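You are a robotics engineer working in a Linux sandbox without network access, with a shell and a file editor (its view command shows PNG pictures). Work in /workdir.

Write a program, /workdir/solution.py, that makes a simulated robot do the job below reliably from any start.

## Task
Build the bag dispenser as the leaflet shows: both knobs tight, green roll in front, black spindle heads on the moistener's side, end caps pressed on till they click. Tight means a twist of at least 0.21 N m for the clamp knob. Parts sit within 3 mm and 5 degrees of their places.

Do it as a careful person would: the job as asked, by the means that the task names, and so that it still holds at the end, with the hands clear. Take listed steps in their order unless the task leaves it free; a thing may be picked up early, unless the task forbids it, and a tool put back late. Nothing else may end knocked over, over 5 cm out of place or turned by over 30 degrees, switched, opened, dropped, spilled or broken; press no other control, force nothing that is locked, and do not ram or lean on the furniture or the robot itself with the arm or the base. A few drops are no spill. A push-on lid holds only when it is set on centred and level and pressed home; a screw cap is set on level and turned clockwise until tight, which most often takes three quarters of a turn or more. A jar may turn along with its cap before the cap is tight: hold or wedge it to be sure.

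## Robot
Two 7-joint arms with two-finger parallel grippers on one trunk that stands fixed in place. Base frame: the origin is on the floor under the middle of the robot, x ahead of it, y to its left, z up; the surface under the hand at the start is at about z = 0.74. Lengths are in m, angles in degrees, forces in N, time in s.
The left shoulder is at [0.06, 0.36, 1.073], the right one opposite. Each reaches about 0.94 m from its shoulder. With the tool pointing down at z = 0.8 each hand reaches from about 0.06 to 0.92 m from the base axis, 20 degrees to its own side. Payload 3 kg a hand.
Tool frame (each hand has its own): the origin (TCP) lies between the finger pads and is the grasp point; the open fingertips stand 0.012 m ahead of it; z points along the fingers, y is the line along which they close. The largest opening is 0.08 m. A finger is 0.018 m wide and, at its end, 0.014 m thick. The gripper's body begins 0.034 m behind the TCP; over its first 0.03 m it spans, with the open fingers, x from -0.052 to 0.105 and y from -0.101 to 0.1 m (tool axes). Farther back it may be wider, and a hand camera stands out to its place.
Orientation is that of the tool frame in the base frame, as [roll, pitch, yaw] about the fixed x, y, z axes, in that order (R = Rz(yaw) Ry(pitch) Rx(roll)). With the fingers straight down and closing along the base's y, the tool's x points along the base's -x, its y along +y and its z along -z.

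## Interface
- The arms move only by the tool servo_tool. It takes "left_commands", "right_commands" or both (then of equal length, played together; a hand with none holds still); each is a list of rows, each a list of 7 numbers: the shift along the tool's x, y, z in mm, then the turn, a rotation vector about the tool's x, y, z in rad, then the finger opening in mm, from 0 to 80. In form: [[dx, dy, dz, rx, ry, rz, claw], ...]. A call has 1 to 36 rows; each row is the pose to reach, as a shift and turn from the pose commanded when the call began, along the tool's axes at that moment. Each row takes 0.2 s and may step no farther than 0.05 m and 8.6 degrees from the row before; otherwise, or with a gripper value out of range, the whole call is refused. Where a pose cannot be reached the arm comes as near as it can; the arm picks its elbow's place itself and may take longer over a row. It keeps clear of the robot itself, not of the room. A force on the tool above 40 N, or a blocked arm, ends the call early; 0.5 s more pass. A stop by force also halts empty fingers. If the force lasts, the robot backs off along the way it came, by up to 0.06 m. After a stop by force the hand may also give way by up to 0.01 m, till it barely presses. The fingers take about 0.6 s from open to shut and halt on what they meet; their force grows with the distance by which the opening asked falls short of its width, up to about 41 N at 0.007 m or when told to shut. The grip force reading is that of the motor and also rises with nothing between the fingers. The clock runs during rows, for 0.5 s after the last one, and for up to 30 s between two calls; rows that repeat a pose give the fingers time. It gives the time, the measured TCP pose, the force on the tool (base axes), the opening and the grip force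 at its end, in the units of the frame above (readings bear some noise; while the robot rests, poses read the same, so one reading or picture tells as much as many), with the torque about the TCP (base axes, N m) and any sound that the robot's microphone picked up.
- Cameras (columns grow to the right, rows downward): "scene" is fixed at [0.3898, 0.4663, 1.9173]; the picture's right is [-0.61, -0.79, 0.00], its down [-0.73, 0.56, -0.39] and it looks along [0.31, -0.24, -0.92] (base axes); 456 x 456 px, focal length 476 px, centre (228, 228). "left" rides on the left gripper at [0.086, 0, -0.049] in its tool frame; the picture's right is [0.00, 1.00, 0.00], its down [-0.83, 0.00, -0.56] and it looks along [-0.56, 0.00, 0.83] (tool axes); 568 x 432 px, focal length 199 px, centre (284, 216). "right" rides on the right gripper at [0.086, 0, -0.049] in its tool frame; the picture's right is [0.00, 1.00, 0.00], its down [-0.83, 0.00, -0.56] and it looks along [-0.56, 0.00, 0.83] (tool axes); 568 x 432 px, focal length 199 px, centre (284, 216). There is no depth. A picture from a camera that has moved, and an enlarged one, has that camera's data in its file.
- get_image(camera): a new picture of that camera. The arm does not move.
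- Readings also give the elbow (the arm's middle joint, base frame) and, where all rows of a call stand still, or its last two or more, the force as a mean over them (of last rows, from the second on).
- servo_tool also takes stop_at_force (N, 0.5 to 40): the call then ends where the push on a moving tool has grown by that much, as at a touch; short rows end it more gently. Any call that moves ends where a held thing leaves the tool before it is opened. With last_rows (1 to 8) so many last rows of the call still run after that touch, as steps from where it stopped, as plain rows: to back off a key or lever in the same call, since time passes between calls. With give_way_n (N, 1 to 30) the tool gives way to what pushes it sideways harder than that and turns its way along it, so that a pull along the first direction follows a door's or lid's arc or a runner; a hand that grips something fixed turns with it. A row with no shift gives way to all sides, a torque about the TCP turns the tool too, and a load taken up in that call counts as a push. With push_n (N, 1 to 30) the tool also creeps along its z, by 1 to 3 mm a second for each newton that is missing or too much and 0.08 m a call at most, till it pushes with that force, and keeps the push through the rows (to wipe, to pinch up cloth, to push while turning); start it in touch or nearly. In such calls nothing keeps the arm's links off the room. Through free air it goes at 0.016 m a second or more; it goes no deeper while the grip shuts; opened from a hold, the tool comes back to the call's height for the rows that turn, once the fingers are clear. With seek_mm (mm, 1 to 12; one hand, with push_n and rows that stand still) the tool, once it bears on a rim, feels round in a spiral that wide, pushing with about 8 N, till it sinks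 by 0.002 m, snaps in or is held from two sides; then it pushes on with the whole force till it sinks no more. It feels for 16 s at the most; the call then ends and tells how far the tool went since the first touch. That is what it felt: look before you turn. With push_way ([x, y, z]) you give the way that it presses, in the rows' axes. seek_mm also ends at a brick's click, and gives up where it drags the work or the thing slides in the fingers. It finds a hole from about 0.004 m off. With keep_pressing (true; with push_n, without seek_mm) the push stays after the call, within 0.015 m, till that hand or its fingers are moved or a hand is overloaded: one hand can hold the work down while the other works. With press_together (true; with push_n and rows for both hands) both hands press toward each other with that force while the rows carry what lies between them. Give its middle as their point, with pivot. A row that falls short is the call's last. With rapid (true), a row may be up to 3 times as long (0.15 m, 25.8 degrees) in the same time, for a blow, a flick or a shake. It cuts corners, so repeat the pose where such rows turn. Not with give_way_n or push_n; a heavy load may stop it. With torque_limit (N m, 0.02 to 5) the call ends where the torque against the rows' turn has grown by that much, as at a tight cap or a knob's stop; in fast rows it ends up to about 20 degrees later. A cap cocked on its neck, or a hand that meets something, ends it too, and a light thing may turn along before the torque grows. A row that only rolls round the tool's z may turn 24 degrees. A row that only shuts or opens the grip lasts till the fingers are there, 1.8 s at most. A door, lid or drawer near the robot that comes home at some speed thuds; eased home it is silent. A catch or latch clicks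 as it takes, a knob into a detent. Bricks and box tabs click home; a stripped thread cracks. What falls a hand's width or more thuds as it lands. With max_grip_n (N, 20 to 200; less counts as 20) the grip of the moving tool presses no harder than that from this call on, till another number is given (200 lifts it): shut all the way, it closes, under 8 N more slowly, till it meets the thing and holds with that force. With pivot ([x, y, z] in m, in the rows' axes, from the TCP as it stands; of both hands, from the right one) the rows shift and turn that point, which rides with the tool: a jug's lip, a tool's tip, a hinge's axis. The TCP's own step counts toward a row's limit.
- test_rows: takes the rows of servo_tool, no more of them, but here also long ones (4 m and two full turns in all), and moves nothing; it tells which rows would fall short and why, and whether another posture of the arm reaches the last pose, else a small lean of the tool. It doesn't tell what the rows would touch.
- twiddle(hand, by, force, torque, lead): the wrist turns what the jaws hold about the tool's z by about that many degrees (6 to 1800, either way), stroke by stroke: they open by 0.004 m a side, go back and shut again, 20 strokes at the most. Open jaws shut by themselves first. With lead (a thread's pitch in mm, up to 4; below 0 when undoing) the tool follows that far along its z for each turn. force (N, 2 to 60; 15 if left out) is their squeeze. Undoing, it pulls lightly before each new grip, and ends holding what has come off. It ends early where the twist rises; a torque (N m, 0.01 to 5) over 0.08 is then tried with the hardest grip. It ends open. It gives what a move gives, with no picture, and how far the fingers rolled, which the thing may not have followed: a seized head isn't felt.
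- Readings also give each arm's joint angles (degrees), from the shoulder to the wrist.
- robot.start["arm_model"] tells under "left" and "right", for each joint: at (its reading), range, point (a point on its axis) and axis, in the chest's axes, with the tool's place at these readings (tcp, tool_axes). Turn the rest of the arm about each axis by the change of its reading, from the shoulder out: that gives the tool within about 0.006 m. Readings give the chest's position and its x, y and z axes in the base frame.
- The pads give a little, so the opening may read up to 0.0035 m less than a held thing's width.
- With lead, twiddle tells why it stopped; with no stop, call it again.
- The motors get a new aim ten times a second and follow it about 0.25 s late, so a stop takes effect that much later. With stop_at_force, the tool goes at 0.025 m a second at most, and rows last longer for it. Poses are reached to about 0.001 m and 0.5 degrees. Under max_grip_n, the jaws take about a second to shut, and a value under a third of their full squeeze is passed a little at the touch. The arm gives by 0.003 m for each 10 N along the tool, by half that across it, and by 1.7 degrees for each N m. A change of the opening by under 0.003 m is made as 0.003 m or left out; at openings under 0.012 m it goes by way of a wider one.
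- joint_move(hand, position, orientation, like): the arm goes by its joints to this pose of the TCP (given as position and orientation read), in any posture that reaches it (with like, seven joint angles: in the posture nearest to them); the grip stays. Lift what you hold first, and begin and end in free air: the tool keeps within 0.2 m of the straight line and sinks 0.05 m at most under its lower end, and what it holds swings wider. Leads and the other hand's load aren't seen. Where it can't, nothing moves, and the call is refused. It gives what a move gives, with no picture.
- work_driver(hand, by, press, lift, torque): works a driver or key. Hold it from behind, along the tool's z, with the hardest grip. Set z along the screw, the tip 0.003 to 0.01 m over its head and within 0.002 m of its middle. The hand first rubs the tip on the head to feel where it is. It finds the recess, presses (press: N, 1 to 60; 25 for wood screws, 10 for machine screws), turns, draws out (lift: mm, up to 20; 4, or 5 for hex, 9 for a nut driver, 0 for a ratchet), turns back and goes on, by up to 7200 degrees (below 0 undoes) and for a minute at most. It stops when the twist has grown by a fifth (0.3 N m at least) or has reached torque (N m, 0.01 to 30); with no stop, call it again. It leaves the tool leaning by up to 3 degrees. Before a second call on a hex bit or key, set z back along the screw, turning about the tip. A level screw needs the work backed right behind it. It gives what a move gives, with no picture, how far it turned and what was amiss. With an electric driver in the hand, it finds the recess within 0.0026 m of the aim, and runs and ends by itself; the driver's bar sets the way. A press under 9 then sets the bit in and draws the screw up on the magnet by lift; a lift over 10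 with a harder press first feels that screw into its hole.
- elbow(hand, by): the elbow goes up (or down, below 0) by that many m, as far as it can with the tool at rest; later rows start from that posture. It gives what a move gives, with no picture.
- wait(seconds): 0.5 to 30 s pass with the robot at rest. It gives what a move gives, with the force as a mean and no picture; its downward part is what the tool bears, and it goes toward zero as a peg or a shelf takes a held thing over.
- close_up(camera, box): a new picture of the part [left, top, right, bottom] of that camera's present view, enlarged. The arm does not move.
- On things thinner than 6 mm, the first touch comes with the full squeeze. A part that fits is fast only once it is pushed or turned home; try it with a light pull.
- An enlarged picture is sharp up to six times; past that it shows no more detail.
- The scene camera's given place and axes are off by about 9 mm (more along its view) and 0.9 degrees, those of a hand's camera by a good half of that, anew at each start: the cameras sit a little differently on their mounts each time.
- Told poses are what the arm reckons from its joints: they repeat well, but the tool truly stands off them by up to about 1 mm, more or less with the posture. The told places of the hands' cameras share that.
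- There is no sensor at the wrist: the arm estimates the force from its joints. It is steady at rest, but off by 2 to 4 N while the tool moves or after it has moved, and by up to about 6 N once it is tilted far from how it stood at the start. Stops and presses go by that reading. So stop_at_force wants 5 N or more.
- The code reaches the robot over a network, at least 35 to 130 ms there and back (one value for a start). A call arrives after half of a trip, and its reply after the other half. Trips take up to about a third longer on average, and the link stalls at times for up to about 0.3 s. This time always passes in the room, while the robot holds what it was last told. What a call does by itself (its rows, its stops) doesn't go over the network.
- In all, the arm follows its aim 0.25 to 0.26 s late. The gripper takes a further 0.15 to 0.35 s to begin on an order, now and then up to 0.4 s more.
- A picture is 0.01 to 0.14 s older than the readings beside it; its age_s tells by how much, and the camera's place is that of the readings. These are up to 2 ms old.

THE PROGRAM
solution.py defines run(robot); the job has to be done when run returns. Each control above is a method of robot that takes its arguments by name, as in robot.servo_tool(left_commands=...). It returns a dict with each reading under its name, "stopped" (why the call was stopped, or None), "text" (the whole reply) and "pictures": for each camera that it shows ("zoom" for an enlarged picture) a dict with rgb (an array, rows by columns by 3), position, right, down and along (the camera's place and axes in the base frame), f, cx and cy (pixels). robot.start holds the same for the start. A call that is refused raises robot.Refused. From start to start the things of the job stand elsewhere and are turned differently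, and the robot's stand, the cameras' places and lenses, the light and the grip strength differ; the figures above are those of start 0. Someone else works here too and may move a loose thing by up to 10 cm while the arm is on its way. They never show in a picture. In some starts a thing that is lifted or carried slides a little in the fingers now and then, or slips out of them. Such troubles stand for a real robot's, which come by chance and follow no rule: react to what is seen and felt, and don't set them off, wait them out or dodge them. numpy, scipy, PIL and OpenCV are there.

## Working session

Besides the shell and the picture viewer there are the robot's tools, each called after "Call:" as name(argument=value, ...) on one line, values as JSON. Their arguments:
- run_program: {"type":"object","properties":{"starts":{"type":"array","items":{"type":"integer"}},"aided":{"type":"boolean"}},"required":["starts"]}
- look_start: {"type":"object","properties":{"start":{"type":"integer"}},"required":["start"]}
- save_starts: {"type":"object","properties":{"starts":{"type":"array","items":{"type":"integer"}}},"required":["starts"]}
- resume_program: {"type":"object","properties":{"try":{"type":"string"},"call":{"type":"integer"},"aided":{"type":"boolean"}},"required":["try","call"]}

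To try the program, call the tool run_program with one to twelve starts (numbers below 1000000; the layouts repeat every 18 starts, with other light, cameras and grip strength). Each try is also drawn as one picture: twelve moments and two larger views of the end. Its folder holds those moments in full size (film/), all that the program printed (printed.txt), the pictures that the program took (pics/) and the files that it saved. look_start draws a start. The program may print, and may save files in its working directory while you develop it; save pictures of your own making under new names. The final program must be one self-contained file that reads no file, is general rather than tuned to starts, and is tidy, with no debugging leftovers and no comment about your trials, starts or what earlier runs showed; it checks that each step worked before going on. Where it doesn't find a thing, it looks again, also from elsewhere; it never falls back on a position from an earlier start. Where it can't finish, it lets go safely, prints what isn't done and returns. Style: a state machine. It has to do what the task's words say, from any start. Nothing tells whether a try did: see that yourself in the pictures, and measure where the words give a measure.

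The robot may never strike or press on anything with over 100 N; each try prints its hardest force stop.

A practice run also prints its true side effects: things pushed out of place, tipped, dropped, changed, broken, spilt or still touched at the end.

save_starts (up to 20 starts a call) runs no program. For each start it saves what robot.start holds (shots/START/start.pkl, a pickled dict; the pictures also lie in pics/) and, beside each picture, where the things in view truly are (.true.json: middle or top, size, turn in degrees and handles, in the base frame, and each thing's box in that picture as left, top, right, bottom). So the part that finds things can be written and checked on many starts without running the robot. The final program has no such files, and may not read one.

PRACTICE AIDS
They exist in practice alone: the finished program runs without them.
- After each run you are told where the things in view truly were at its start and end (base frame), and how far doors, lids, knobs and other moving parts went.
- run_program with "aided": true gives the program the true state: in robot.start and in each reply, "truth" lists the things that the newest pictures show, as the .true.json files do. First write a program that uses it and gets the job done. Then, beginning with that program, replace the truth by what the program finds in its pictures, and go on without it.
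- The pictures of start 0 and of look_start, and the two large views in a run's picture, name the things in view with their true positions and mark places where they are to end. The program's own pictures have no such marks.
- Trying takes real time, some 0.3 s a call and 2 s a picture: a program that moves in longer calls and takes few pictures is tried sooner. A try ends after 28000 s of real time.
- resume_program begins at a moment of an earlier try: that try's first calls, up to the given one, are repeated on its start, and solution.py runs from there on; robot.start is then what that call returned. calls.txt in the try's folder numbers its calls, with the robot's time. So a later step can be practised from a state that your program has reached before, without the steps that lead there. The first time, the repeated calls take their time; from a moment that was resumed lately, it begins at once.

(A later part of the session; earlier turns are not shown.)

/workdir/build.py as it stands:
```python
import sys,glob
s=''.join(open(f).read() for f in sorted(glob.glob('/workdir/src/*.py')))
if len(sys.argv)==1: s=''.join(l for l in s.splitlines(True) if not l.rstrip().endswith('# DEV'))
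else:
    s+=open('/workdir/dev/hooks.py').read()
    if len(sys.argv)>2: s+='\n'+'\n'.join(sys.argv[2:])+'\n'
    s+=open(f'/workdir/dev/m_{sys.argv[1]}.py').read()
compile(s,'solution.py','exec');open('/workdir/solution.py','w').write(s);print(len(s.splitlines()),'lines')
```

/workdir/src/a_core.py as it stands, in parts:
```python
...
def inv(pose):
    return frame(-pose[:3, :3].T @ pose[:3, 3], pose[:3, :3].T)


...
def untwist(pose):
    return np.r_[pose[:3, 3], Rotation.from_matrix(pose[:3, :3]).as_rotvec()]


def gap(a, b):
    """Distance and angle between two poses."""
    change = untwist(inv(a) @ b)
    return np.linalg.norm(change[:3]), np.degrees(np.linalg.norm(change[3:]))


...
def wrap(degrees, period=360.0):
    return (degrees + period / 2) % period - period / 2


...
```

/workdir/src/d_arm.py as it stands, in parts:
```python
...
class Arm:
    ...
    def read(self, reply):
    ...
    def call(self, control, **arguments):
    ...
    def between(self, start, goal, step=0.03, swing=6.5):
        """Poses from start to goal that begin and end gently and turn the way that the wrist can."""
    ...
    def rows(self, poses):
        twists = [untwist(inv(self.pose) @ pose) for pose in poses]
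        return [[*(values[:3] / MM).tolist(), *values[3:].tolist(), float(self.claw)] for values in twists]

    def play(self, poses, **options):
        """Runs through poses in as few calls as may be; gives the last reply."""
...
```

```bash
cd /workdir && cat src/d_arm.py src/e_world.py
```

```text
# ---------------------------------------------------------------- arms

DOWN = np.diag([-1.0, 1.0, -1.0])
MOUNT = frame((0.086, 0, -0.0492), Rotation.from_euler("ZYX", [90, 0, -34.22], degrees=True).as_matrix())
WRIST_BACK, WRIST_ASIDE, STRETCH, HALF_TURN = 0.207, 0.088, 0.712, 154.0


class Trouble(Exception):
    """A step has not worked out."""


class Lost(Trouble):
    def __init__(self, part):
        super().__init__(f"the {part.kind.name} is not where it was thought to be")
        self.part = part


def posture(position, turn, lean=(0, 0, 0)):
    """A tool pose: pointing down, turned about the vertical, then leant by a rotation vector in degrees."""
    return frame(position, Rotation.from_rotvec(np.radians(lean)).as_matrix() @ rot(Z, turn) @ DOWN)


def lean_of(pose):
    return unit(np.cross(-Z, pose[:3, 2])) * np.degrees(np.arccos(np.clip(-pose[2, 2], -1, 1)))


class Arm:
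    def __init__(self, robot, name):
        self.robot, self.name = robot, name
        self.side = 1 if name == "left" else -1
        self.shoulder = np.array([0.06, 0.36 * self.side, 1.073])
        self.other = None
        self.mount, self.table_tone = MOUNT, None
        self.load = self.width = self.pose = None
        self.read(robot.start)
        self.claw = min(self.opening / MM, 80.0)

    def read(self, reply):
        axes = Rotation.from_euler("xyz", reply[self.name + "_orientation"], degrees=True).as_matrix()
        before, self.pose = self.pose, frame(reply[self.name + "_position"], axes)
        self.opening = reply[self.name + "_gripper_width"]
        self.force = np.array(reply[self.name + "_contact_force"])
        self.torque = np.array(reply[self.name + "_torque"])
        if self.load:
            self.load.move_to(self.pose @ inv(before) @ self.load.pose)

    def call(self, control, **arguments):
        try:
            reply = getattr(self.robot, control)(**arguments)
        except self.robot.Refused as refusal:
            raise Trouble(f"{control} was refused: {refusal}") from refusal
        self.read(reply)
        self.other.read(reply)
        return reply

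    def hand(self, opening=None):
        return draw_hand(round((self.opening if opening is None else opening) / MM), True)

    def middle_turn(self, pose):
        return heading(pose[:3, 3] - self.shoulder) - 45 * self.side

    def turn_of(self, pose):
        """The tool's turn about the vertical, counted so that it does not jump within the wrist's range."""
        upright = Rotation.from_rotvec(-np.radians(lean_of(pose))).as_matrix() @ pose[:3, :3]
        return self.middle_turn(pose) + wrap(heading(-upright[:, 0]) - self.middle_turn(pose))

    def strain(self, pose):
        """How near a pose is to the limits of the arm; it is in reach below 1."""
        fingers = pose[:3, 2]
        flange = pose[:3, 3] - WRIST_BACK * fingers - self.shoulder
        wrist = flange - WRIST_ASIDE * unit(flange - (flange @ fingers) * fingers)
        return max(1 + (np.linalg.norm(wrist) - STRETCH) / 0.04,
                   1 + (abs(self.turn_of(pose) - self.middle_turn(pose)) - HALF_TURN) / 30, 0)

    def between(self, start, goal, step=0.03, swing=6.5):
        """Poses from start to goal that begin and end gently and turn the way that the wrist can."""
        first, last = (np.r_[pose[:3, 3], self.turn_of(pose), lean_of(pose)] for pose in (start, goal))
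        change = last - first
        needed = max(np.linalg.norm(change[:3]) / step, np.linalg.norm(change[3:]) / swing)
        speeds = np.ones(int(needed) + 2)
        speeds[[0, -1]] = 0.5
        rows = first + np.cumsum(speeds)[:, None] / speeds.sum() * change
        return [posture(row[:3], row[3], row[4:]) for row in rows]

    def rows(self, poses):
        twists = [untwist(inv(self.pose) @ pose) for pose in poses]
        return [[*(values[:3] / MM).tolist(), *values[3:].tolist(), float(self.claw)] for values in twists]

    def play(self, poses, **options):
        """Runs through poses in as few calls as may be; gives the last reply."""
        while True:
            angles = [gap(self.pose, pose)[1] for pose in poses[:36]]
            count = next((k for k, angle in enumerate(angles) if angle > 165), len(angles))
            reply = self.call("servo_tool", **{self.name + "_commands": self.rows(poses[:count])}, **options)
            poses = poses[count:]
            if reply["stopped"] or not poses:
                return reply

    def move(self, *goals, step=0.03):
        """Goes through free air."""
        corners = (self.pose, *goals)
        reply = self.play([pose for a, b in zip(corners, goals) for pose in self.between(a, b, step)])
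        distance, angle = gap(self.pose, goals[-1])
        if reply["stopped"] or distance > 0.006 or angle > 3:
            raise Trouble(f"the {self.name} hand did not get there: {reply['stopped'] or 'out of reach'}")

    def settle(self, goal, within=0.25 * MM):
        """Takes out what a move has left over."""
        for _ in range(3):
            distance, angle = gap(self.pose, goal)
            if distance < within and angle < 0.2:
                break
            self.move(goal)

    def feel(self, shift, force, step=1.5 * MM):
        """Goes straight on slowly and stops at a touch; gives the reply."""
        count = int(np.linalg.norm(shift) / step) + 1
        return self.play([shifted(self.pose, shift * (k + 1) / count) for k in range(count)], stop_at_force=force)

    def set_claw(self, claw):
        self.claw = float(np.clip(claw, 0, 80))
        return self.play([self.pose] * 3)

    def look(self, centre=None, radius=0.0):
        """A whole picture, or an enlarged one that holds a ball about a point."""
        if centre is None:
            return View(self, self.robot.get_image(camera=self.name)["pictures"][self.name])
        local = apply(inv(self.pose @ self.mount), centre)
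        half_size = np.array([284.0, 216.0])
        scale = 199 / max(local[2], 0.02)
        half = half_size * np.clip(scale * radius / half_size[1], 1 / 6, 1)
        middle = np.clip(half_size + scale * local[:2], half, 2 * half_size - half)
        box = [*(middle - half).tolist(), *(middle + half).tolist()]
        return View(self, self.robot.close_up(camera=self.name, box=box)["pictures"]["zoom"])


# ---------------------------------------------------------------- the table and what stands on it

STOCK = ((BASE, 1), (LEAFLET, 1), (FULL_BLOCK, 1), (REST, 1), (CHEEK, 2), (RED_ROLL, 1), (GREEN_ROLL, 1),
         (MOISTENER, 1), (SPINDLE, 2), (KNOB, 2), (CAP, 2))
SURVEY = ((0.66, 0.46, 0), (0.74, 0.38, 140), (0.72, 0.20, 20), (0.66, 0.06, 75))
SURVEY_MIDDLE, SURVEY_HEIGHT = 0.1, 0.98
SURE = 0.3


class World:
    """What is known of the things on the table, and how the hands get about between them."""

    def __init__(self, robot):
        self.left, self.right = self.arms = [Arm(robot, name) for name in HANDS]
        self.left.other, self.right.other = self.right, self.left
        self.things = []
        self.base = self.edge = None

    def all_of(self, kind):
        return [thing for thing in self.things if thing.kind is kind]

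    def loose(self, kind):
        return [thing for thing in self.all_of(kind) if thing not in self.base.riders]

    def tour(self, shift=0.0):
        """Pictures of the whole table from both hands."""
        views = []
        for arm in (self.right, self.left):
            self.park(arm.other)
            for x, aside, turn in SURVEY:
                place = (x - shift, SURVEY_MIDDLE + arm.side * (aside + shift), SURVEY_HEIGHT)
                self.travel(arm, posture(place, -turn * arm.side))
                views.append(arm.look())
        return views

    def take_stock(self, views):
        """Finds every thing and the true places of the cameras; gives the kinds that were not all found."""
        for arm in self.arms:
            arm.table_tone = table_tone([view for view in views if view.arm is arm])
        fit(Overview(views).find(BASE, 1, []), views, [], (8, 6, 5, 4, 3, 2, 2), arms=self.arms)
        overview = Overview(views)
        self.edge, self.things = overview.edge, []
        for kind, count in STOCK:
            self.things += overview.find(kind, count, self.things)
        missing = [kind for kind, count in STOCK if len(self.all_of(kind)) < count]
        if not missing:
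            parts = [thing for thing in self.things if thing.kind is not LEAFLET]
            fit(parts, views, self.things, (3, 2, 1.5, 1.5), arms=self.arms)
            self.base = self.all_of(BASE)[0]
            self.unpack(self.all_of(FULL_BLOCK)[0])
        return missing

    def unpack(self, full):
        block = Part(BLOCK, full.pose)
        block.riders = [Part(kind, full.pose @ drawn(0, side * SLOT, SLOT_FLOOR)) for kind, side in ((NOTICE, 1), (TONGUE, -1))]
        self.things = [thing for thing in self.things if thing is not full] + [block] + block.riders

    def distance(self, shape, pose, skip=()):
        """How far a shape at a pose keeps from every thing, up to FAR."""
        middle = apply(pose, (shape.bounds.low + shape.bounds.high) / 2)
        return min([clearance(shape, pose, thing.shape, thing.pose) for thing in self.things if thing not in skip
                    and np.linalg.norm(thing.middle - middle) < shape.radius + thing.shape.radius + FAR], default=FAR)

    def room(self, arm, tool, opening, skip=()):
        """How far a hand at a pose keeps from the things and the table."""
        hand = arm.hand(opening)
        return min(self.distance(hand, tool, skip), apply(tool, hand.cloud)[:, 2].min() - TABLE + 2 * MM)

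    def room_laden(self, arm, tool):
        room = self.room(arm, tool, max(arm.opening, arm.claw * MM), [arm.load])
        if arm.load:
            pose = tool @ inv(arm.pose) @ arm.load.pose
            height = apply(pose, arm.load.shape.cloud)[:, 2].min() - TABLE
            room = min(room, height, self.distance(arm.load.shape, pose, [arm.load]))
        return room

    def travel(self, arm, goal, claw=None):
        """Takes a hand and its load to a pose, as high over the things between as it has to be."""
        arm.claw = arm.claw if claw is None else min(claw, 80.0)
        ends = arm.pose, goal
        wanted = [min(0.012, self.room_laden(arm, end) - 1 * MM) for end in ends]
        for height in max(end[2, 3] for end in ends) + np.arange(0, 0.2, 0.02):
            up, over = (shifted(end, (height - end[2, 3]) * Z) for end in ends)
            crossing = arm.between(up, over, 0.015, 6)
            needs = [min(0.012, *(room + np.linalg.norm(pose[:3, 3] - end[:3, 3]) / 4 for room, end in zip(wanted, ends)))
                     for pose in crossing]
            if all(self.room_laden(arm, pose) >= need for pose, need in zip(crossing, needs)):
                break
        arm.move(*[pose for pose, end in ((up, arm.pose), (over, goal)) if gap(pose, end)[0] > 2 * MM], goal)

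    def park(self, arm):
        goal = posture((0.48, 0.52 * arm.side, 1.03), 0)
        if gap(arm.pose, goal)[0] > 0.02:
            self.travel(arm, goal)

    def visit(self, arm, goal, claw=None):
        """Travels, once the other hand is out of the way."""
        nearest = min(arm.side * (pose[1, 3] - arm.other.pose[1, 3]) for pose in (arm.pose, goal))
        if nearest < 0.36 and not arm.other.load:
            self.park(arm.other)
        self.travel(arm, goal, claw)

    def measure(self, arm, part, spreads=ROUGH[2:] + FINE[2:], play=ON_TABLE):
        """Looks closely at a part from where the hand is; tells whether it is there."""
        before = part.pose
        fit([part], [arm.look(part.middle, 1.1 * part.shape.radius + 0.008)], self.things, spreads, play)
        if part.support < SURE:
            part.move_to(before)
        return part.support >= SURE
```

```bash
cd /workdir && cat src/f_handling.py src/g_base.py
```

```text
# ---------------------------------------------------------------- picking and placing

Grip = collections.namedtuple("Grip", "pose width spare cost")
Plan = collections.namedtuple("Plan", "arm grip pick place")
HOVER = 0.065


def grips(points, closing, width, spare, tilts=(0, 12, -12, 25, -25, 40, -40)):
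    """Grips from above on points of a drawing, the first point being the best, with the camera on either side."""
    found = []
    for (rank, point), sign, tilt in itertools.product(enumerate(points), (1, -1), tilts):
        fingers = rot(closing, tilt) @ -Z
        axes = np.column_stack([np.cross(sign * closing, fingers), sign * closing, fingers])
        found.append(Grip(frame(np.array(point) * MM, axes), width * MM, spare * MM, 0.4 * rank))
    return found


ROLL_GRIPS = [grip._replace(spare=spare * MM, cost=grip.cost + cost) for spare, cost in ((14, 0), (6, 0.2))
              for grip in grips([(0, 0, 5), (-14, 0, 5), (14, 0, 5)], Y, 51.6, 0, (0, 12, -12))]
GRIPS = {
    CHEEK: grips([(0, 0, 75), (0, 20, 75), (0, -20, 75), (0, 40, 75), (0, -40, 75)], X, 5, 28),
    KNOB: grips([(0, 0, 27.5)], Y, 29.5, 16),
    SPINDLE: grips([(-12.5, 0, 6)], Y, 23.5, 14),
    RED_ROLL: ROLL_GRIPS,
    GREEN_ROLL: ROLL_GRIPS,
    CAP: grips([(-2, 0, 6)], Y, 22.4, 16),
    NOTICE: grips([(0, 0, 65)], Y, 5, 18),
    TONGUE: grips([(0, 0, 27.5)], Y, 4.6, 18),
    MOISTENER: grips([(0, 0, 23)], Y, 40, 14),
}
ROUND_ABOUT = {KNOB: Z, MOISTENER: Z, SPINDLE: X, CAP: X, RED_ROLL: X, GREEN_ROLL: X}
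REVERSIBLE = (RED_ROLL, GREEN_ROLL, TONGUE)


def alike(kind, pose):
    """The poses in which a part looks and works the same."""
    axis, turns = ROUND_ABOUT.get(kind), [np.eye(3)]
    if axis is not None:
        upright = np.degrees(np.arctan2(-pose[2, 1], pose[2, 2])) if axis is X else 0.0
        turns = [rot(axis, upright + angle) for angle in range(0, 360, 15)]
    if kind in REVERSIBLE:
        turns += [turn @ rot(Z, 180) for turn in turns]
    return [pose @ frame(axes=turn) for turn in turns]


class Handler(World):
    """Takes parts up, carries them and puts them down."""

    def ranked(self, arm, tools, extras=itertools.repeat(0.0)):
        """The tool poses that are in reach, cheapest first."""
        found = []
        for tool, extra in zip(tools, extras):
            if tool[2, 2] < -0.6:
                strain = arm.strain(tool)
                if strain < 1:
                    found.append((extra + np.linalg.norm(lean_of(tool)) / 35 + strain + abs(arm.turn_of(tool) - arm.middle_turn(tool)) / 500, tool))
        return sorted(found, key=lambda option: option[0])

    def first_clear(self, arm, options, opening, skip=(), needs=None):
        """The cheapest option that the hand can come down to."""
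        best = np.inf, None
        for cost, tool in options:
            if cost >= best[0]:
                break
            room = min(self.room(arm, tool @ drawn(0, 0, -back), opening, skip) for back in (0, 15, 35))
            cost += 60 * max(0.0, 0.005 - room)
            if room > 1.5 * MM and cost < best[0] and (needs is None or needs(arm, tool)):
                best = cost, tool
        return best

    def picks(self, arm, part, grip):
        tools = [pose @ grip.pose for pose in alike(part.kind, part.pose)]
        if part.kind is not CHEEK:
            return self.ranked(arm, tools)
        swings = (0, 10, -10, 20, -20, 30, -30, 38, -38)
        return self.ranked(arm, [tools[0] @ frame(axes=rot(grip.pose[:3, :3].T @ Y, swing)) for swing in swings],
                           [abs(swing) / 40 for swing in swings])

    def yielding(self, part):
        """A roll next to a roll makes way for a finger that comes down between them."""
        rolls = self.loose(RED_ROLL) + self.loose(GREEN_ROLL)
        return [roll for roll in rolls if roll is not part] if part in rolls else []

    def choose(self, part, target, arms=None, options=None, needs=None):
        """The best hand and grip with which a part can be taken from where it is and put at a target."""
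        drafts = []
        for arm, grip in itertools.product(arms or self.arms, options or GRIPS[part.kind]):
            picks = self.picks(arm, part, grip)
            places = picks and self.ranked(arm, [pose @ grip.pose for pose in alike(part.kind, target)])
            if places:
                drafts.append((grip.cost + picks[0][0] + places[0][0], arm, grip, picks, places))
        best, yielding = (np.inf, None), self.yielding(part)
        for bound, arm, grip, picks, places in sorted(drafts, key=lambda draft: draft[0]):
            if bound < best[0]:
                cost_there, place = self.first_clear(arm, places, grip.width + 0.004, [part], needs)
                if cost_there == np.inf:
                    continue
                cost_here, pick = self.first_clear(arm, picks, grip.width + grip.spare)
                if pick is None and yielding and grip.spare < 0.01:
                    cost_here, pick = self.first_clear(arm, [(cost + 2, tool) for cost, tool in picks], grip.width + grip.spare, yielding)
                if grip.cost + cost_here + cost_there < best[0]:
                    best = grip.cost + cost_here + cost_there, Plan(arm, grip, pick, place)
        return best[1]

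    def grasp(self, part, plan):
        """Looks once more from above, closes on a part and lifts it."""
        arm, grip = plan.arm, plan.grip
        relative = inv(part.pose) @ plan.pick
        self.visit(arm, plan.pick @ drawn(0, 0, -HOVER / MM), (grip.width + grip.spare) / MM)
        before = part.pose
        if not self.measure(arm, part) or gap(before, part.pose)[0] > 0.012:
            raise Lost(part)
        tool = part.pose @ relative
        arm.move(tool @ drawn(0, 0, -35), tool, step=0.015)
        arm.settle(tool, 0.6 * MM)
        arm.set_claw(0)
        if not -0.005 < arm.opening - grip.width < 0.003:
            raise Lost(part)
        for carrier in self.things:
            carrier.riders = [rider for rider in carrier.riders if rider is not part]
        arm.load, part.holder, arm.width = part, arm, arm.opening
        if part.kind is CHEEK:
            part.pose = arm.pose @ inv(grip.pose)
        sunk = max(0.0, TABLE - apply(part.pose, part.shape.cloud)[:, 2].min())
        arm.move(shifted(arm.pose, (0.035 + sunk) * Z), step=0.01)
        self.check_load(arm, ROUGH[1:] + FINE[2:])

    def check_load(self, arm, spreads=ROUGH[3:] + FINE[2:]):
        """Measures how a part sits in the fingers."""
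        if arm.opening < arm.width - 2.5 * MM or not self.measure(arm, arm.load, spreads):
            raise Lost(arm.load)

    def release(self, arm, spare=0.005):
        """Opens a little and draws the hand back."""
        arm.set_claw((arm.opening + 2 * MM + spare) / MM)
        if arm.load:
            arm.load.holder, arm.load = None, None
        arm.move(arm.pose @ drawn(0, 0, -HOVER / MM), step=0.015)

    def tool_for(self, arm, target, like):
        """The tool pose nearest to a given one that puts the load at a target."""
        tools = [pose @ inv(arm.load.pose) @ arm.pose for pose in alike(arm.load.kind, target)]
        return min(tools, key=lambda tool: gap(tool, like)[1])

    def free_spots(self, part, pose, keep_off=()):
        """Places on the table for a part, nearest first, away from all else and from the base's way."""
        here = pose[:2, 3]
        places = [np.array([x, y]) for x in np.arange(self.edge + 0.05, 0.9, 0.025) for y in np.arange(-0.4, 0.56, 0.025)]
        for place in sorted(places, key=lambda place: np.linalg.norm(place - here)):
            spot = shifted(pose, np.r_[place - here, 0])
            if (apply(spot, part.shape.cloud)[:, 0].min() > self.edge + 0.025 and self.distance(part.shape, spot, [part]) >= FAR
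                    and all(clearance(part.shape, spot, self.base.shape, way) >= FAR for way in keep_off)):
                yield spot

    def put_down(self, arm, spot, like):
        tool = self.tool_for(arm, spot, like)
        self.visit(arm, shifted(tool, 0.025 * Z))
        self.check_load(arm)
        tool = self.tool_for(arm, spot, like)
        arm.move(shifted(tool, 0.005 * Z), step=0.01)
        arm.feel(-0.006 * Z, 7)
        part = arm.load
        self.release(arm, 0.012)
        part.pose = spot
        if not self.measure(arm, part):
            raise Lost(part)

    def set_aside(self, part, keep_off):
        for spot in itertools.islice(self.free_spots(part, part.pose, keep_off), 0, 40, 2):
            plan = self.choose(part, spot)
            if plan:
                self.grasp(part, plan)
                return self.put_down(plan.arm, spot, plan.place)
        raise Trouble(f"there is no place to set the {part.kind.name} aside")


# ---------------------------------------------------------------- turning the base to face the robot

FACING, STEP_TURN, STEP_LENGTH, AXLE = -90.0, 5.0, 0.015, 0.145
BEST_PLACE = np.array([0.665, 0.04])
FIXTURES = (LEAFLET, REST, BLOCK, NOTICE, TONGUE, SPINDLE)
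Step = collections.namedtuple("Step", "x y turns stud move")


def footprints(things):
    """For each cell of the table, the distance to the nearest of the things."""
    free = np.ones(np.ceil(np.diff(AREA, axis=0)[0] / CELL).astype(int) + (60, 0), np.uint8)
    for thing in things:
        for solid in thing.shape.solids:
            cells = np.round((apply(thing.pose, solid.cloud())[:, :2] - AREA[0]) / CELL).astype(np.int32)
            cv2.fillConvexPoly(free, cv2.convexHull(cells[:, ::-1].copy()), 0)
    return cv2.distanceTransform(free, cv2.DIST_L2, 5) * CELL


class Route:
    """A way for the base to a place where both hands can work on it with its front toward the robot.

    A hand lifts one stud a little; the base then trails on its far edge like a cart on its axle.
    """

    def __init__(self, world):
        self.world, self.yaw = world, heading(world.base.pose[:3, 0])
        others = [thing for thing in world.things if thing is not world.base]
        self.fixed = footprints([thing for thing in others if thing.kind in FIXTURES])
        self.movable = footprints([thing for thing in others if thing.kind not in FIXTURES])
        self.plate = np.stack(np.meshgrid(np.linspace(-0.142, 0.142, 21), np.linspace(-0.088, 0.088, 13), [0]), -1).reshape(-1, 3)
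        self.offsets = functools.cache(self.offsets)

    def offsets(self, turns):
        cells = np.round(self.plate @ rot(Z, self.yaw + turns * STEP_TURN).T / CELL).astype(int)
        return cells[:, 0] * self.fixed.shape[1] + cells[:, 1]

    def pose(self, step):
        return flat(step.x, step.y, self.yaw + step.turns * STEP_TURN)

    def rooms(self, step):
        row, column = round((step.x - AREA[0][0]) / CELL), round((step.y - AREA[0][1]) / CELL)
        cells = self.offsets(step.turns) + row * self.fixed.shape[1] + column
        return self.fixed.take(cells, mode="clip").min(), self.movable.take(cells, mode="clip").min()

    def askew(self, step):
        return abs(wrap(self.yaw + step.turns * STEP_TURN - FACING))

    def will_do(self, step, slack=0.0):
        """Facing the robot, well on the table, and with its back within the left hand's reach."""
        return (self.askew(step) < 3 + 300 * slack and step.x > self.world.edge + 0.095 - slack and step.y < 0.14 + slack
                and math.hypot(step.x + 0.012, 0.36 - step.y) < 0.775 + slack)

    def following(self, step):
        yaw = math.radians(self.yaw + step.turns * STEP_TURN)
        for stud, move in itertools.product((1, -1), ((1, 0), (-1, 0), (0, 1), (0, -1))):
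            ahead = STEP_LENGTH * move[0] - stud * AXLE
            axle = step.x + ahead * math.cos(yaw), step.y + ahead * math.sin(yaw)
            after = yaw + math.radians(STEP_TURN) * move[1]
            cos, sin = stud * math.cos(after), stud * math.sin(after)
            x, y = axle[0] + AXLE * cos, axle[1] + AXLE * sin
            on_table = min(x - 0.035, axle[0] - 0.088 * abs(sin) - 0.006) > self.world.edge and abs(y) < 0.3
            if on_table and math.hypot(x + STUD * MM * cos - 0.06, abs(y + STUD * MM * sin) - 0.36) < 0.78:
                yield Step(x, y, step.turns + move[1], stud, move)

    def plan(self, stud=0):
        """The steps from where the base is; none if it may stay. Loose parts may lie in their way."""
        start = Step(*self.world.base.pose[:2, 3], 0, stud, None)
        if self.will_do(start, 0.006):
            return []
        margins = np.minimum(0.012, np.array(self.rooms(start)) - CELL / 2)
        queue, seen, order = [(0.0, 0, 0.0, (start,), False)], set(), itertools.count(1)
        while queue:
            _, _, cost, steps, arrived = heapq.heappop(queue)
            last = steps[-1]
            key = round(last.x / 0.008), round(last.y / 0.008), last.turns, last.stud
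            if arrived:
                return list(steps[1:])
            if key in seen or abs(last.turns) * STEP_TURN > 280:
                continue
            seen.add(key)
            if self.will_do(last):
                total = cost + 3 * math.hypot(last.x - BEST_PLACE[0], 0.6 * (last.y - BEST_PLACE[1]))
                heapq.heappush(queue, (total, next(order), total, steps, True))
            for step in self.following(last):
                fixed, movable = self.rooms(step)
                if fixed >= margins[0]:
                    tightness = 1 + 100 * max(0.0, 0.03 - min(fixed, movable))
                    total = (cost + (0.022 if step.move[1] else 0.015) * tightness + 0.12 * (movable < margins[1])
                             + 0.4 * (step.stud != last.stud) + 0.03 * (step.move != last.move))
                    heapq.heappush(queue, (total + 0.008 * self.askew(step), next(order), total, steps + (step,), False))
        raise Trouble("there is no way to turn the base toward the robot")

    def in_the_way(self, steps):
        base = self.world.base
        return [thing for thing in self.world.things if thing is not base and thing.kind not in FIXTURES
                and min(clearance(base.shape, self.pose(step), thing.shape, thing.pose) for step in steps)
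                < min(0.006, clearance(base.shape, base.pose, thing.shape, thing.pose) - 3 * MM)]


class Hauler(Handler):
    def stud_tool(self, pose, stud, angle):
        """The tool on a stud of the base, turned by an angle against the base."""
        return posture(apply(pose, np.array([stud * STUD, 0, 25]) * MM), heading(pose[:3, 0]) + angle)

    def steps_followed(self, arm, angle, route, steps):
        """The leading steps through which one grip on a stud can go."""
        tool = self.stud_tool(self.base.pose, steps[0].stud, angle)
        if arm.strain(tool) > 1 or self.room(arm, tool, 0.024, [self.base]) < 0.005:
            return []
        for count, step in enumerate(steps):
            before, tool = tool, self.stud_tool(route.pose(step), step.stud, angle)
            if (step.stud != steps[0].stud or arm.strain(tool) > 1 or abs(arm.turn_of(tool) - arm.turn_of(before)) > 90
                    or self.room(arm, tool, 0.008, [self.base]) < 0.005):
                return steps[:count]
        return steps

    def haul(self, route, steps):
        """Takes a stud and leads the base along a route for as far as that grip will do."""
        stud = steps[0].stud
        options = [(len(self.steps_followed(arm, angle, route, steps)) - abs(wrap(angle, 180)) / 100, arm, angle)
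                   for arm in self.arms for angle in range(0, 360, 30)]
        count, arm, angle = max(options, key=lambda option: option[0])
        if count <= 0:
            raise Trouble("no hand can get at the base's stud")
        self.visit(arm, shifted(self.stud_tool(self.base.pose, stud, angle), 0.09 * Z), 24)
        if not self.measure(arm, self.base):
            raise Lost(self.base)
        tool = self.stud_tool(self.base.pose, stud, angle)
        arm.move(shifted(tool, 0.03 * Z), tool, step=0.015)
        arm.settle(tool, 0.6 * MM)
        arm.set_claw(0)
        width = arm.opening
        if not 0.004 < width < 0.011:
            raise Trouble("the fingers missed the base's stud")
        for _ in range(3):
            arm.play([shifted(arm.pose, (tool[2, 3] + 3 * MM - arm.pose[2, 3]) * Z)] * 2)
        for _ in range(30):
            leg = self.steps_followed(arm, angle, route, steps[:7]) if steps and steps[0].stud == stud else []
            if not leg:
                break
            tools = [shifted(self.stud_tool(route.pose(step), stud, angle), 3 * MM * Z) for step in leg]
            reply = arm.play([pose for a, b in zip([arm.pose] + tools, tools) for pose in arm.between(a, b, 0.03, 10)])
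            self.base.pose = route.pose(leg[-1])
            log('   haul', len(leg), arm.name, angle, arm.force, round(arm.opening*1000,1), P(arm.pose))  # DEV
            if reply["stopped"] or arm.opening < width - 2 * MM or not self.measure(arm, self.base, (12, 9) + ROUGH):
                arm.set_claw(24)
                raise Lost(self.base)
            distance, askew = gap(self.base.pose, route.pose(leg[-1]))
            log('      dev', D(inv(route.pose(leg[-1])) @ self.base.pose), round(self.base.support, 2))  # DEV
            steps = steps[len(leg):]
            if distance > 0.006 or askew > 2.5:
                route = Route(self)
                steps = route.plan(stud)
                if steps and route.in_the_way(steps[:14]):
                    break
        arm.play([shifted(arm.pose, -7 * MM * share * Z) for share in (0.3, 0.6, 1)])
        arm.set_claw(24)
        arm.move(shifted(arm.pose, 0.1 * Z), step=0.02)
        if not self.measure(arm, self.base):
            raise Lost(self.base)

    def square_base(self):
        """Does one stretch of the base's way; tells whether the base is in place."""
        route = Route(self)
        steps = route.plan()
        if steps:
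            blockers = route.in_the_way(steps)
            log('route', len(steps), [b.kind.name for b in blockers], P(self.base.pose))  # DEV
            if blockers:
                self.set_aside(blockers[0], [route.pose(step) for step in steps])
            else:
                self.haul(route, steps)
        return not steps
```

```bash
cd /workdir && cat dev/hooks.py dev/m_base.py dev/m_survey.py off.py t2.py t3.py; ls runs
```

```text
# ================= DEV HOOKS =================
import pickle, os, time as _time
np.set_printoptions(suppress=True, precision=2, linewidth=200)
DEV = dict(world=None, n=0, calls=0, t=0)
KINDS = {k.name: k for k in list(globals().values()) if isinstance(k, Kind) and k is not FULL_BLOCK}
def P(T):
    return f"{np.round(T[:3,3]*1000,1)} {np.round(Rotation.from_matrix(T[:3,:3]).as_euler('xyz',degrees=True),1)}"
def D(T):
    v = untwist(T); return f"{np.round(v[:3]*1000,2)} {np.round(np.degrees(v[3:]),2)}"
def log(*a): print(f"[{DEV['calls']} {DEV['t']:.0f}s v{DEV['n']}]", *a, flush=True)
_look = Arm.look
def look(self, *a, **k):
    v = _look(self, *a, **k); DEV['calls'] += 1
    os.makedirs('v', exist_ok=True); w = DEV['world']
    pickle.dump(dict(rgb=v.rgb, f=v.focal, c=v.centre, tool=v.tool, name=self.name, opening=self.opening, mount=self.mount, tone=self.table_tone,
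                     things=[(t.kind.name, t.pose, t.holder and t.holder.name) for t in w.things] if w else []), open(f"v/{DEV['n']:03d}.pkl", 'wb'))
    v.id = DEV['n']; DEV['n'] += 1
    return v
Arm.look = look
_call = Arm.call
def call(self, control, **k):
    r = _call(self, control, **k); DEV['calls'] += 1; DEV['t'] = r['time_s']
    opts = {a: b for a, b in k.items() if 'commands' not in a}
    if r['stopped'] or r.get('sound') or opts or DEV.get('verbose'):
        log('   ', self.name, control, opts, P(self.pose), 'F', self.force, 'M', self.torque, 'w', round(self.opening*1000,1), r[self.name+'_finger_force'], '|', r['stopped'], {a: b for a, b in r.items() if a not in DEV['keys'] and 'joints allow' not in a})
    return r
Arm.call = call
_winit = World.__init__
def winit(self, robot):
    _winit(self, robot); DEV['world'] = self; DEV['keys'] = set(robot.start) | {'truth'}
World.__init__ = winit
def report(w):
    for t in w.things: print('   ', t.kind.name, np.round(t.middle*1000,1), P(t.pose), round(t.support,2))
    for a in w.arms: print('   ', a.name, D(inv(MOUNT) @ a.mount))
    print('    edge', w.edge)
def snap(w, tag):
    """state for resume_program, keyed by the number of calls made so far"""
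    idx = {id(t): k for k, t in enumerate(w.things)}
    st = dict(edge=w.edge, things=[(t.kind.name, t.kind is FULL_BLOCK, t.pose, t.holder and t.holder.name, [idx[id(r)] for r in t.riders]) for t in w.things],
              arms=[(a.mount, a.table_tone, a.claw, a.width, a.pose, a.opening) for a in w.arms], calls=DEV['calls'], extra=w.dev_state() if hasattr(w, 'dev_state') else None)
    os.makedirs('s', exist_ok=True); pickle.dump(st, open(f"s/{DEV['calls']}.pkl", 'wb')); log('SNAP', tag)
def restore(w, path):
    st = pickle.load(open(path, 'rb')); w.edge = st['edge']; DEV['calls'] = st['calls']
    w.things = [Part(BLOCK if n == 'plate block' else KINDS[n], p) for n, full, p, h, r in st['things']]
    for t, (n, full, p, h, r) in zip(w.things, st['things']):
        t.riders = [w.things[k] for k in r]
        if h: t.holder = getattr(w, h); t.holder.load = t
    for a, v in zip(w.arms, st['arms']): a.mount, a.table_tone, a.claw, a.width, a.pose, a.opening = v
    w.base = w.all_of(BASE)[0]
    return st['extra']
_ainit = Arm.__init__
def ainit(self, robot, name):
    if name + '_position' not in robot.start:
        robot.start.update({h + k: v for h in HANDS for k, v in (('_position', [0,0,0]), ('_orientation', [0,0,0]), ('_gripper_width', 0.0), ('_contact_force', [0,0,0]), ('_torque', [0,0,0]))})
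    _ainit(self, robot, name)
Arm.__init__ = ainit
_measure = World.measure
def measure(self, arm, part, *a, **k):
    b = part.pose; ok = _measure(self, arm, part, *a, **k)
    log('   measure', arm.name, part.kind.name, 'held' if part.holder else '', round(part.support, 2), D(inv(b) @ part.pose))
    return ok
World.measure = measure
def run(robot):
    w = Hauler(robot); views = w.tour(); print('missing', w.take_stock(views)); snap(w, 'stock')
    for k in range(10):
        if w.square_base(): break
    log('base', P(w.base.pose)); snap(w, 'base')
def run(robot):
    w = World(robot); views = w.tour(); t=_time.process_time()
    w.take_stock(views); report(w); print(_time.process_time()-t)
# offline helpers: exec the sources, load logged views
import glob,os,sys,pickle,json,types
exec(''.join(open(f).read() for f in sorted(glob.glob('/workdir/src/*.py'))))
exec(open('/workdir/dev/hooks.py').read())
from show import sheet
TOP=[c for c in list(globals().values()) if isinstance(c,type) and issubclass(c,World)][-1]
def rundir(r):
    if r in(None,'-'):return sorted(glob.glob('/workdir/runs/*'),key=lambda s:int(os.path.basename(s).split('_')[0]))[-1]
    return glob.glob(f'/workdir/runs/{int(r):03d}_*')[0]
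def fake(start=0):
    rb=types.SimpleNamespace(start=pickle.load(open(f'/workdir/shots/{start}/start.pkl','rb')));return TOP(rb)
def views(r,ids,w=None,restore=True):
    w=w or fake();out=[]
    for i in ids:
        d=pickle.load(open(f'{rundir(r)}/v/{i:03d}.pkl','rb'));a=getattr(w,d['name']);a.pose=d['tool'];a.opening=d['opening']
        if restore:
            a.mount=d['mount'];a.table_tone=d['tone'];w.things=[Part(KINDS[n],p) for n,p,h in d['things']]
            for t,(n,p,h) in zip(w.things,d['things']):t.holder=h and getattr(w,h)
        v=View(a,dict(rgb=d['rgb'],f=d['f'],cx=d['c'][0]+.5,cy=d['c'][1]+.5));v.id=i;out.append(v)
    return w,out
def draw(v,things,r=10):
    im=v.rgb.copy()
    for t in things:
        p=apply(t.pose,t.shape.seen_from(apply(inv(t.pose),v.camera[:3,3]))[0]);px,_,ok=v.shows(p,things)
        for u in px[ok]:cv2.circle(im,(int(u[0]*16),int(u[1]*16)),r,(255,0,255),-1,cv2.LINE_AA,4)
    return im
def over(vs,things,cols=2,scale=1,out='/workdir/tmp/a.png'):sheet([draw(v,things) for v in vs],out,cols,scale,[v.id for v in vs])
def truth(s):
    T={}
    for c in ['scene','left','right']:
        for t in json.load(open(f'/workdir/shots/{s%18}/pics/000_{c}.true.json'))['things']:T[(t['name'],tuple(t['centre']))]=t
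    return list(T.values())
if __name__=='__main__':
    # off.py RUN cols scale [raw] ids..  : logged views with the model as it stood when each was taken
    raw='raw' in sys.argv;ids=[int(a) for a in sys.argv[4:] if a!='raw'];ims=[]
    for i in ids:
        w,(v,)=views(sys.argv[1],[i]);ims.append(v.rgb if raw else draw(v,w.things))
    sheet(ims,'/workdir/tmp/a.png',int(sys.argv[2]),float(sys.argv[3]),ids)
COL=dict(table=(90,60,40),grey=(220,220,220),black=(60,60,160),wood=(200,170,90),green=(0,200,0),blue=(0,200,255),red=(255,0,0),orange=(255,140,0))
def maskim(v):
    im=np.zeros_like(v.rgb)
    for k,c in COL.items():im[v.masks[k]]=c
    im[~v.past_hand]//=3
    return im
def true_world(s):
    w=fake(s%18);w.edge=.555
    for t in truth(s):
        n,c,y=t['name'],t['centre'],t['yaw'];F=flat(c[0],c[1],y)
        k={'dispenser base':(BASE,drawn(0,0,0)),'dispenser cheek':(CHEEK,drawn(-28.5,0,0)),'clamp knob':(KNOB,drawn(0,0,0)),'roll spindle':(SPINDLE,drawn(0,-63,26,90) if np.cos(np.radians(y))>0 else drawn(0,63,26,-90)),
           'red produce roll':(RED_ROLL,drawn(0,0,25.8,90)),'green produce roll':(GREEN_ROLL,drawn(0,0,25.8,90)),'finger moistener':(MOISTENER,drawn(0,0,0)),'end cap':(CAP,drawn(0,0,11.2,90)),
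           'spindle rest':(REST,drawn(0,0,0)),'tongue bar':(FULL_BLOCK,drawn(0,28,0))}.get(n)
        if k:w.things.append(Part(k[0],F@k[1]))
    w.things.append(Part(LEAFLET,flat(.96,-.05,0)@LEAFLET.rests[0][0]))
    w.base=w.all_of(BASE)[0]
    if w.all_of(FULL_BLOCK):w.unpack(w.all_of(FULL_BLOCK)[0])
    return w
from off import *
import time
for s in range(18):
    w=true_world(s);t=time.time();r=Route(w)
    try:p=r.plan()
    except Trouble as e:print(s,e,round(time.time()-t,1));continue
    seq=[(k,len(list(g))) for k,g in itertools.groupby(p,lambda q:(q.stud,q.move))]
    print(s,np.round(w.base.pose[:2,3],2),round(r.yaw),len(w.things),' '.join(f"{'+-'[k[0]<0]}{dict(zip(((1,0),(-1,0),(0,1),(0,-1)),'FBLR'))[k[1]]}{n}" for k,n in seq),p and np.round(p[-1][:2],3),p and [x.kind.name for x in r.in_the_way(p)],round(time.time()-t,1))
from off import *
import time
def targets(b):
    return [(CHEEK,b@drawn(WALL,0,8)),(CHEEK,b@drawn(-WALL,0,8,180)),(KNOB,b@drawn(STUD,0,13)),(KNOB,b@drawn(-STUD,0,13)),
    (RED_ROLL,b@drawn(0,36,56)),(SPINDLE,b@drawn(65,36,56,180)),(GREEN_ROLL,b@drawn(0,-36,56)),(SPINDLE,b@drawn(65,-36,56,180)),
    (CAP,b@drawn(-75.5,36,56)),(CAP,b@drawn(-75.5,-36,56)),(NOTICE,b@drawn(0,72,63)),(TONGUE,b@drawn(0,-72,63)),(MOISTENER,b@drawn(*RING,8))]
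for s in map(int,sys.argv[1:]) if sys.argv[1:] else range(18):
    w=true_world(s);r=Route(w);p=r.plan();w.base.pose=r.pose(p[-1]);out=[];t=time.time()
    a,b=w.all_of(RED_ROLL)[0],w.all_of(GREEN_ROLL)[0]
    gp=b.shape.distance(apply(inv(b.pose)@a.pose,a.shape.cloud)).min()
    for c in w.all_of(CAP):
        if c.pose[1,0]>0:c.pose=c.pose@drawn(0,0,0,180)
    for kind,T in targets(w.base.pose):
        L=w.loose(kind)
        if not L:out.append(kind.name+'?');continue
        L.sort(key=lambda q:np.linalg.norm(q.pose[:3,3]-T[:3,3]))
        for part in L:
            pl=w.choose(part,T)
            if pl:break
        if pl:out.append(f"{kind.name[:3]}:{pl.arm.name[0]}{np.linalg.norm(lean_of(pl.pick)):.0f}/{np.linalg.norm(lean_of(pl.place)):.0f}@{pl.arm.turn_of(pl.place):.0f}")
        else:out.append(kind.name.upper());part=L[0]
        part.pose=T;w.base.riders.append(part)
    print(s,round(gp*1000),*out,round(time.time()-t))
002_start0
003_start7
005_start7
006_start7
007_start7
008_start0
009_start0
010_start10
011_start0
012_start0
012_start15
```

```bash
cd /workdir && cat runs/012_start0/printed.txt | cut -c1-260; echo ------; cat runs/012_start15/printed.txt | cut -c1-260; ls runs/012_start0; python3 t2.py
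```

```text
missing []
[18 40s v8] SNAP stock
[18 40s v8] route 49 [] [755.7 109.6 740. ] [ 0.   0.  -5.1]
[20 61s v9]    measure left base  0.6 [0.46 0.69 0.  ] [ 0.    0.   -0.15]
[29 76s v9]    haul 7 left 0 [-9.4  3.8 -9.6] 7.4 [720.3 145.6 768.1] [180.   -0.1 164.7]
[30 76s v10]    measure left base  0.73 [-0.21  0.72  0.  ] [ 0.  0. -0.]
[30 76s v10]       dev [-0.21  0.72  0.  ] [ 0.  0. -0.] 0.73
[31 79s v10]    haul 7 left 0 [ 7.8  2.6 -7.8] 7.4 [675.6  51.  772.8] [-180.     0.9 -174.8]
[32 79s v11]    measure left base  0.83 [10.87 -0.53  0.  ] [ 0.    0.   -0.05]
[32 79s v11]       dev [10.87 -0.53  0.  ] [ 0.    0.   -0.05] 0.83
[33 82s v11]     left servo_tool {} [634.   47.1 768.8] [-179.9   -0.3 -175.3] F [-0.3 -0.5 -0.3] M [-0.11  0.02 -0.04] w 0.0 31.2 | stopped in row 6 (left hand): the held thing left the tool; the commanded pose is now the measured one {'stopped in row 6 (left
[33 82s v11]    haul 7 left 0 [-0.3 -0.5 -0.3] 0.0 [634.   47.1 768.8] [-179.9   -0.3 -175.3]
Traceback (most recent call last):
  File "solution.py", line 1373, in run
    if w.square_base(): break
       ~~~~~~~~~~~~~^^
  File "solution.py", line 1304, in square_base
    self.haul(route, steps)
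    ~~~~~~~~~^^^^^^^^^^^^^^
  File "solution.py", line 1279, in haul
    raise Lost(self.base)
<run_path>.Lost: the base is not where it was thought to be
------
missing []
[18 40s v8] SNAP stock
[18 40s v8] route 31 ['cheek'] [760.5  71.  740. ] [   0.     0.  -178.6]
[21 69s v9]    measure right cheek  0.81 [ 0.15 -0.5   0.  ] [0.   0.   0.01]
[28 78s v10]    measure right cheek held 0.84 [ 0.35  2.51 -0.77] [ 0.22 -0.04  0.08]
[30 82s v11]    measure right cheek held 0.83 [-0.04  0.07  0.25] [-0.04  0.03  0.  ]
[32 85s v11]     right servo_tool {'stop_at_force': 7} [ 824.4 -325.3  814.9] [-180.    -0.4 -153.4] F [ 0.1 -1.9 -0.6] M [ 0.07 -0.08  0.23] w 5.0 46.1 | None {}
[35 88s v12]    measure right cheek  0.88 [-0.55 -1.66  0.  ] [0.   0.   0.31]
[35 88s v12] route 24 [] [760.5  71.  740. ] [   0.     0.  -178.6]
[38 98s v13]    measure left base  0.82 [ 0.79 -0.31  0.  ] [0.   0.   0.14]
[47 110s v13]     left servo_tool {} [581.9  65.8 773.5] [-179.8   -0.2    1.6] F [ 1.6 -0.8 -1.1] M [0.23 0.08 0.02] w 0.0 35.4 | stopped in row 9 (left hand): the held thing left the tool; the commanded pose is now the measured one {'stopped in row 9 (left h
[47 110s v13]    haul 7 left 0 [ 1.6 -0.8 -1.1] 0.0 [581.9  65.8 773.5] [-179.8   -0.2    1.6]
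Traceback (most recent call last):
  File "solution.py", line 1373, in run
    if w.square_base(): break
       ~~~~~~~~~~~~~^^
  File "solution.py", line 1304, in square_base
    self.haul(route, steps)
    ~~~~~~~~~^^^^^^^^^^^^^^
  File "solution.py", line 1279, in haul
    raise Lost(self.base)
<run_path>.Lost: the base is not where it was thought to be
calls.txt
film
film.png
pics
printed.txt
s
solution.py
v
0 [0.76 0.11] -5 17 -F1 -L3 -B12 -R10 -F5 -R4 +R6 [0.65 0.12] [] 1.0
1 [0.7  0.08] 57 17 -R1 -B7 -R4 -F1 -R3 -F1 -R6 -F7 -L7 -B8 -R11 -F6 -L6 -B3 -R2 -B2 -R5 -F2 -R3 -F3 -R2 +R5 [0.66 0.09] [] 3.6
2 [0.77 0.16] 156 17 +F10 +L11 +B7 +L3 -L9 -F2 [0.66 0.12] [] 1.2
3 [0.77 0.06] 55 17 -B4 -R4 -B5 -R12 -F11 -L7 -B10 -R13 -F3 -R2 +R5 [0.66 0.07] [] 4.0
4 [0.76 0.09] 148 17 +F11 +L12 +B6 +L3 +B3 +L1 -L8 [0.66 0.11] [] 0.8
5 [ 0.75 -0.1 ] -1 17 -B9 -R5 -F3 -R7 +R6 [ 0.66 -0.01] [] 0.8
6 [0.7  0.05] -121 17 +L2 -L4 [0.67 0.05] [] 0.1
7 [0.73 0.12] -99 17 -L2 [0.71 0.12] [] 0.0
8 [0.78 0.03] 161 17 +F10 +R2 +F3 +L11 +F1 +L2 +B6 +L2 +B1 +L2 -L3 -B1 -L3 +L1 [0.67 0.03] [] 1.4
9 [0.79 0.14] 142 17 +F4 +L2 +F9 +L11 +B9 +L5 -L8 [0.68 0.13] [] 1.6
10 [0.8  0.04] -17 17 -B1 -L4 -B9 -L1 -B3 -R10 -F6 -R4 +R6 [0.67 0.04] ['red roll'] 1.9
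11 [0.72 0.09] -107 17 -L3 [0.69 0.1 ] [] 0.1
12 [0.79 0.09] -115 17 -L5 -B1 [0.72 0.12] [] 0.1
13 [0.74 0.16] 37 17 -B9 -R12 -F8 -L3 -B8 -R4 -F7 -R5 +R7 +F2 [0.66 0.14] [] 1.7
14 [0.8  0.01] 95 17 +L3 +F5 +L3 +B7 +R2 +F6 +L6 +F7 +L2 +B1 +L4 +B10 +R3 +F10 +L6 +B8 +R4 +F8 +L6 +B4 +R4 +F4 +L5 +B7 +L6 -L7 [0.67 0.04] [] 10.1
15 [0.76 0.07] -179 17 +F6 +R4 +F5 +L9 +B3 +L8 -L5 [ 0.67 -0.  ] ['cheek'] 2.1
16 [0.79 0.03] -10 17 -B12 -R4 -F3 -R6 +R6 [0.65 0.12] ['red roll'] 0.8
17 [0.72 0.03] -12 17 -L2 -B8 -R15 +R3 [0.67 0.14] ['cheek', 'red roll'] 3.0
```

```bash
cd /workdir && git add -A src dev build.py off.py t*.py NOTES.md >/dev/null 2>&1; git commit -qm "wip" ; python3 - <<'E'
import re
p='src/g_base.py';s=open(p).read()
s=s.replace("- abs(wrap(angle, 180)) / 100, arm, angle)","* (1 - abs(wrap(angle - 90, 180)) / 110), arm, angle)")
s=s.replace("""            reply = arm.play([pose for a, b in zip([arm.pose] + tools, tools) for pose in arm.between(a, b, 0.03, 10)])
""","""            reply = arm.play([pose for a, b in zip([aim] + tools, tools) for pose in arm.between(a, b, 0.03, 10)], aim)
            aim = tools[-1]
""")
s=s.replace("""        for _ in range(30):
            leg =""","""        aim = arm.pose
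        for _ in range(30):
            leg =""")
open(p,'w').write(s)
p='src/d_arm.py';s=open(p).read()
s=s.replace('''    def rows(self, poses):
        twists = [untwist(inv(self.pose) @ pose) for pose in poses]''','''    def rows(self, poses, origin):
        twists = [untwist(inv(origin) @ pose) for pose in poses]''')
s=s.replace('''    def play(self, poses, **options):
        """Runs through poses in as few calls as may be; gives the last reply."""
        while True:
            angles = [gap(self.pose, pose)[1] for pose in poses[:36]]
            count = next((k for k, angle in enumerate(angles) if angle > 165), len(angles))
            reply = self.call("servo_tool", **{self.name + "_commands": self.rows(poses[:count])}, **options)
            poses = poses[count:]
''','''    def play(self, poses, origin=None, **options):
        """Runs through poses, counted from where the hand is or was last told to be; gives the last reply."""
        origin = self.pose if origin is None else origin
        while True:
            angles = [gap(origin, pose)[1] for pose in poses[:36]]
            count = next((k for k, angle in enumerate(angles) if angle > 165), len(angles))
            reply = self.call("servo_tool", **{self.name + "_commands": self.rows(poses[:count], origin)}, **options)
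            origin, poses = poses[count - 1], poses[count:]
''')
open(p,'w').write(s)
p='off.py';s=open(p).read()
s=s.replace("""    return glob.glob(f'/workdir/runs/{int(r):03d}_*')[0]""","""    r=str(r).split('.')
    return sorted(glob.glob(f'/workdir/runs/{int(r[0]):03d}_*'+(f'start{r[1]}' if r[1:] else '')))[0]""")
open(p,'w').write(s)
E
python3 build.py base
```

```text
1377 linesbash: git: command not found
```

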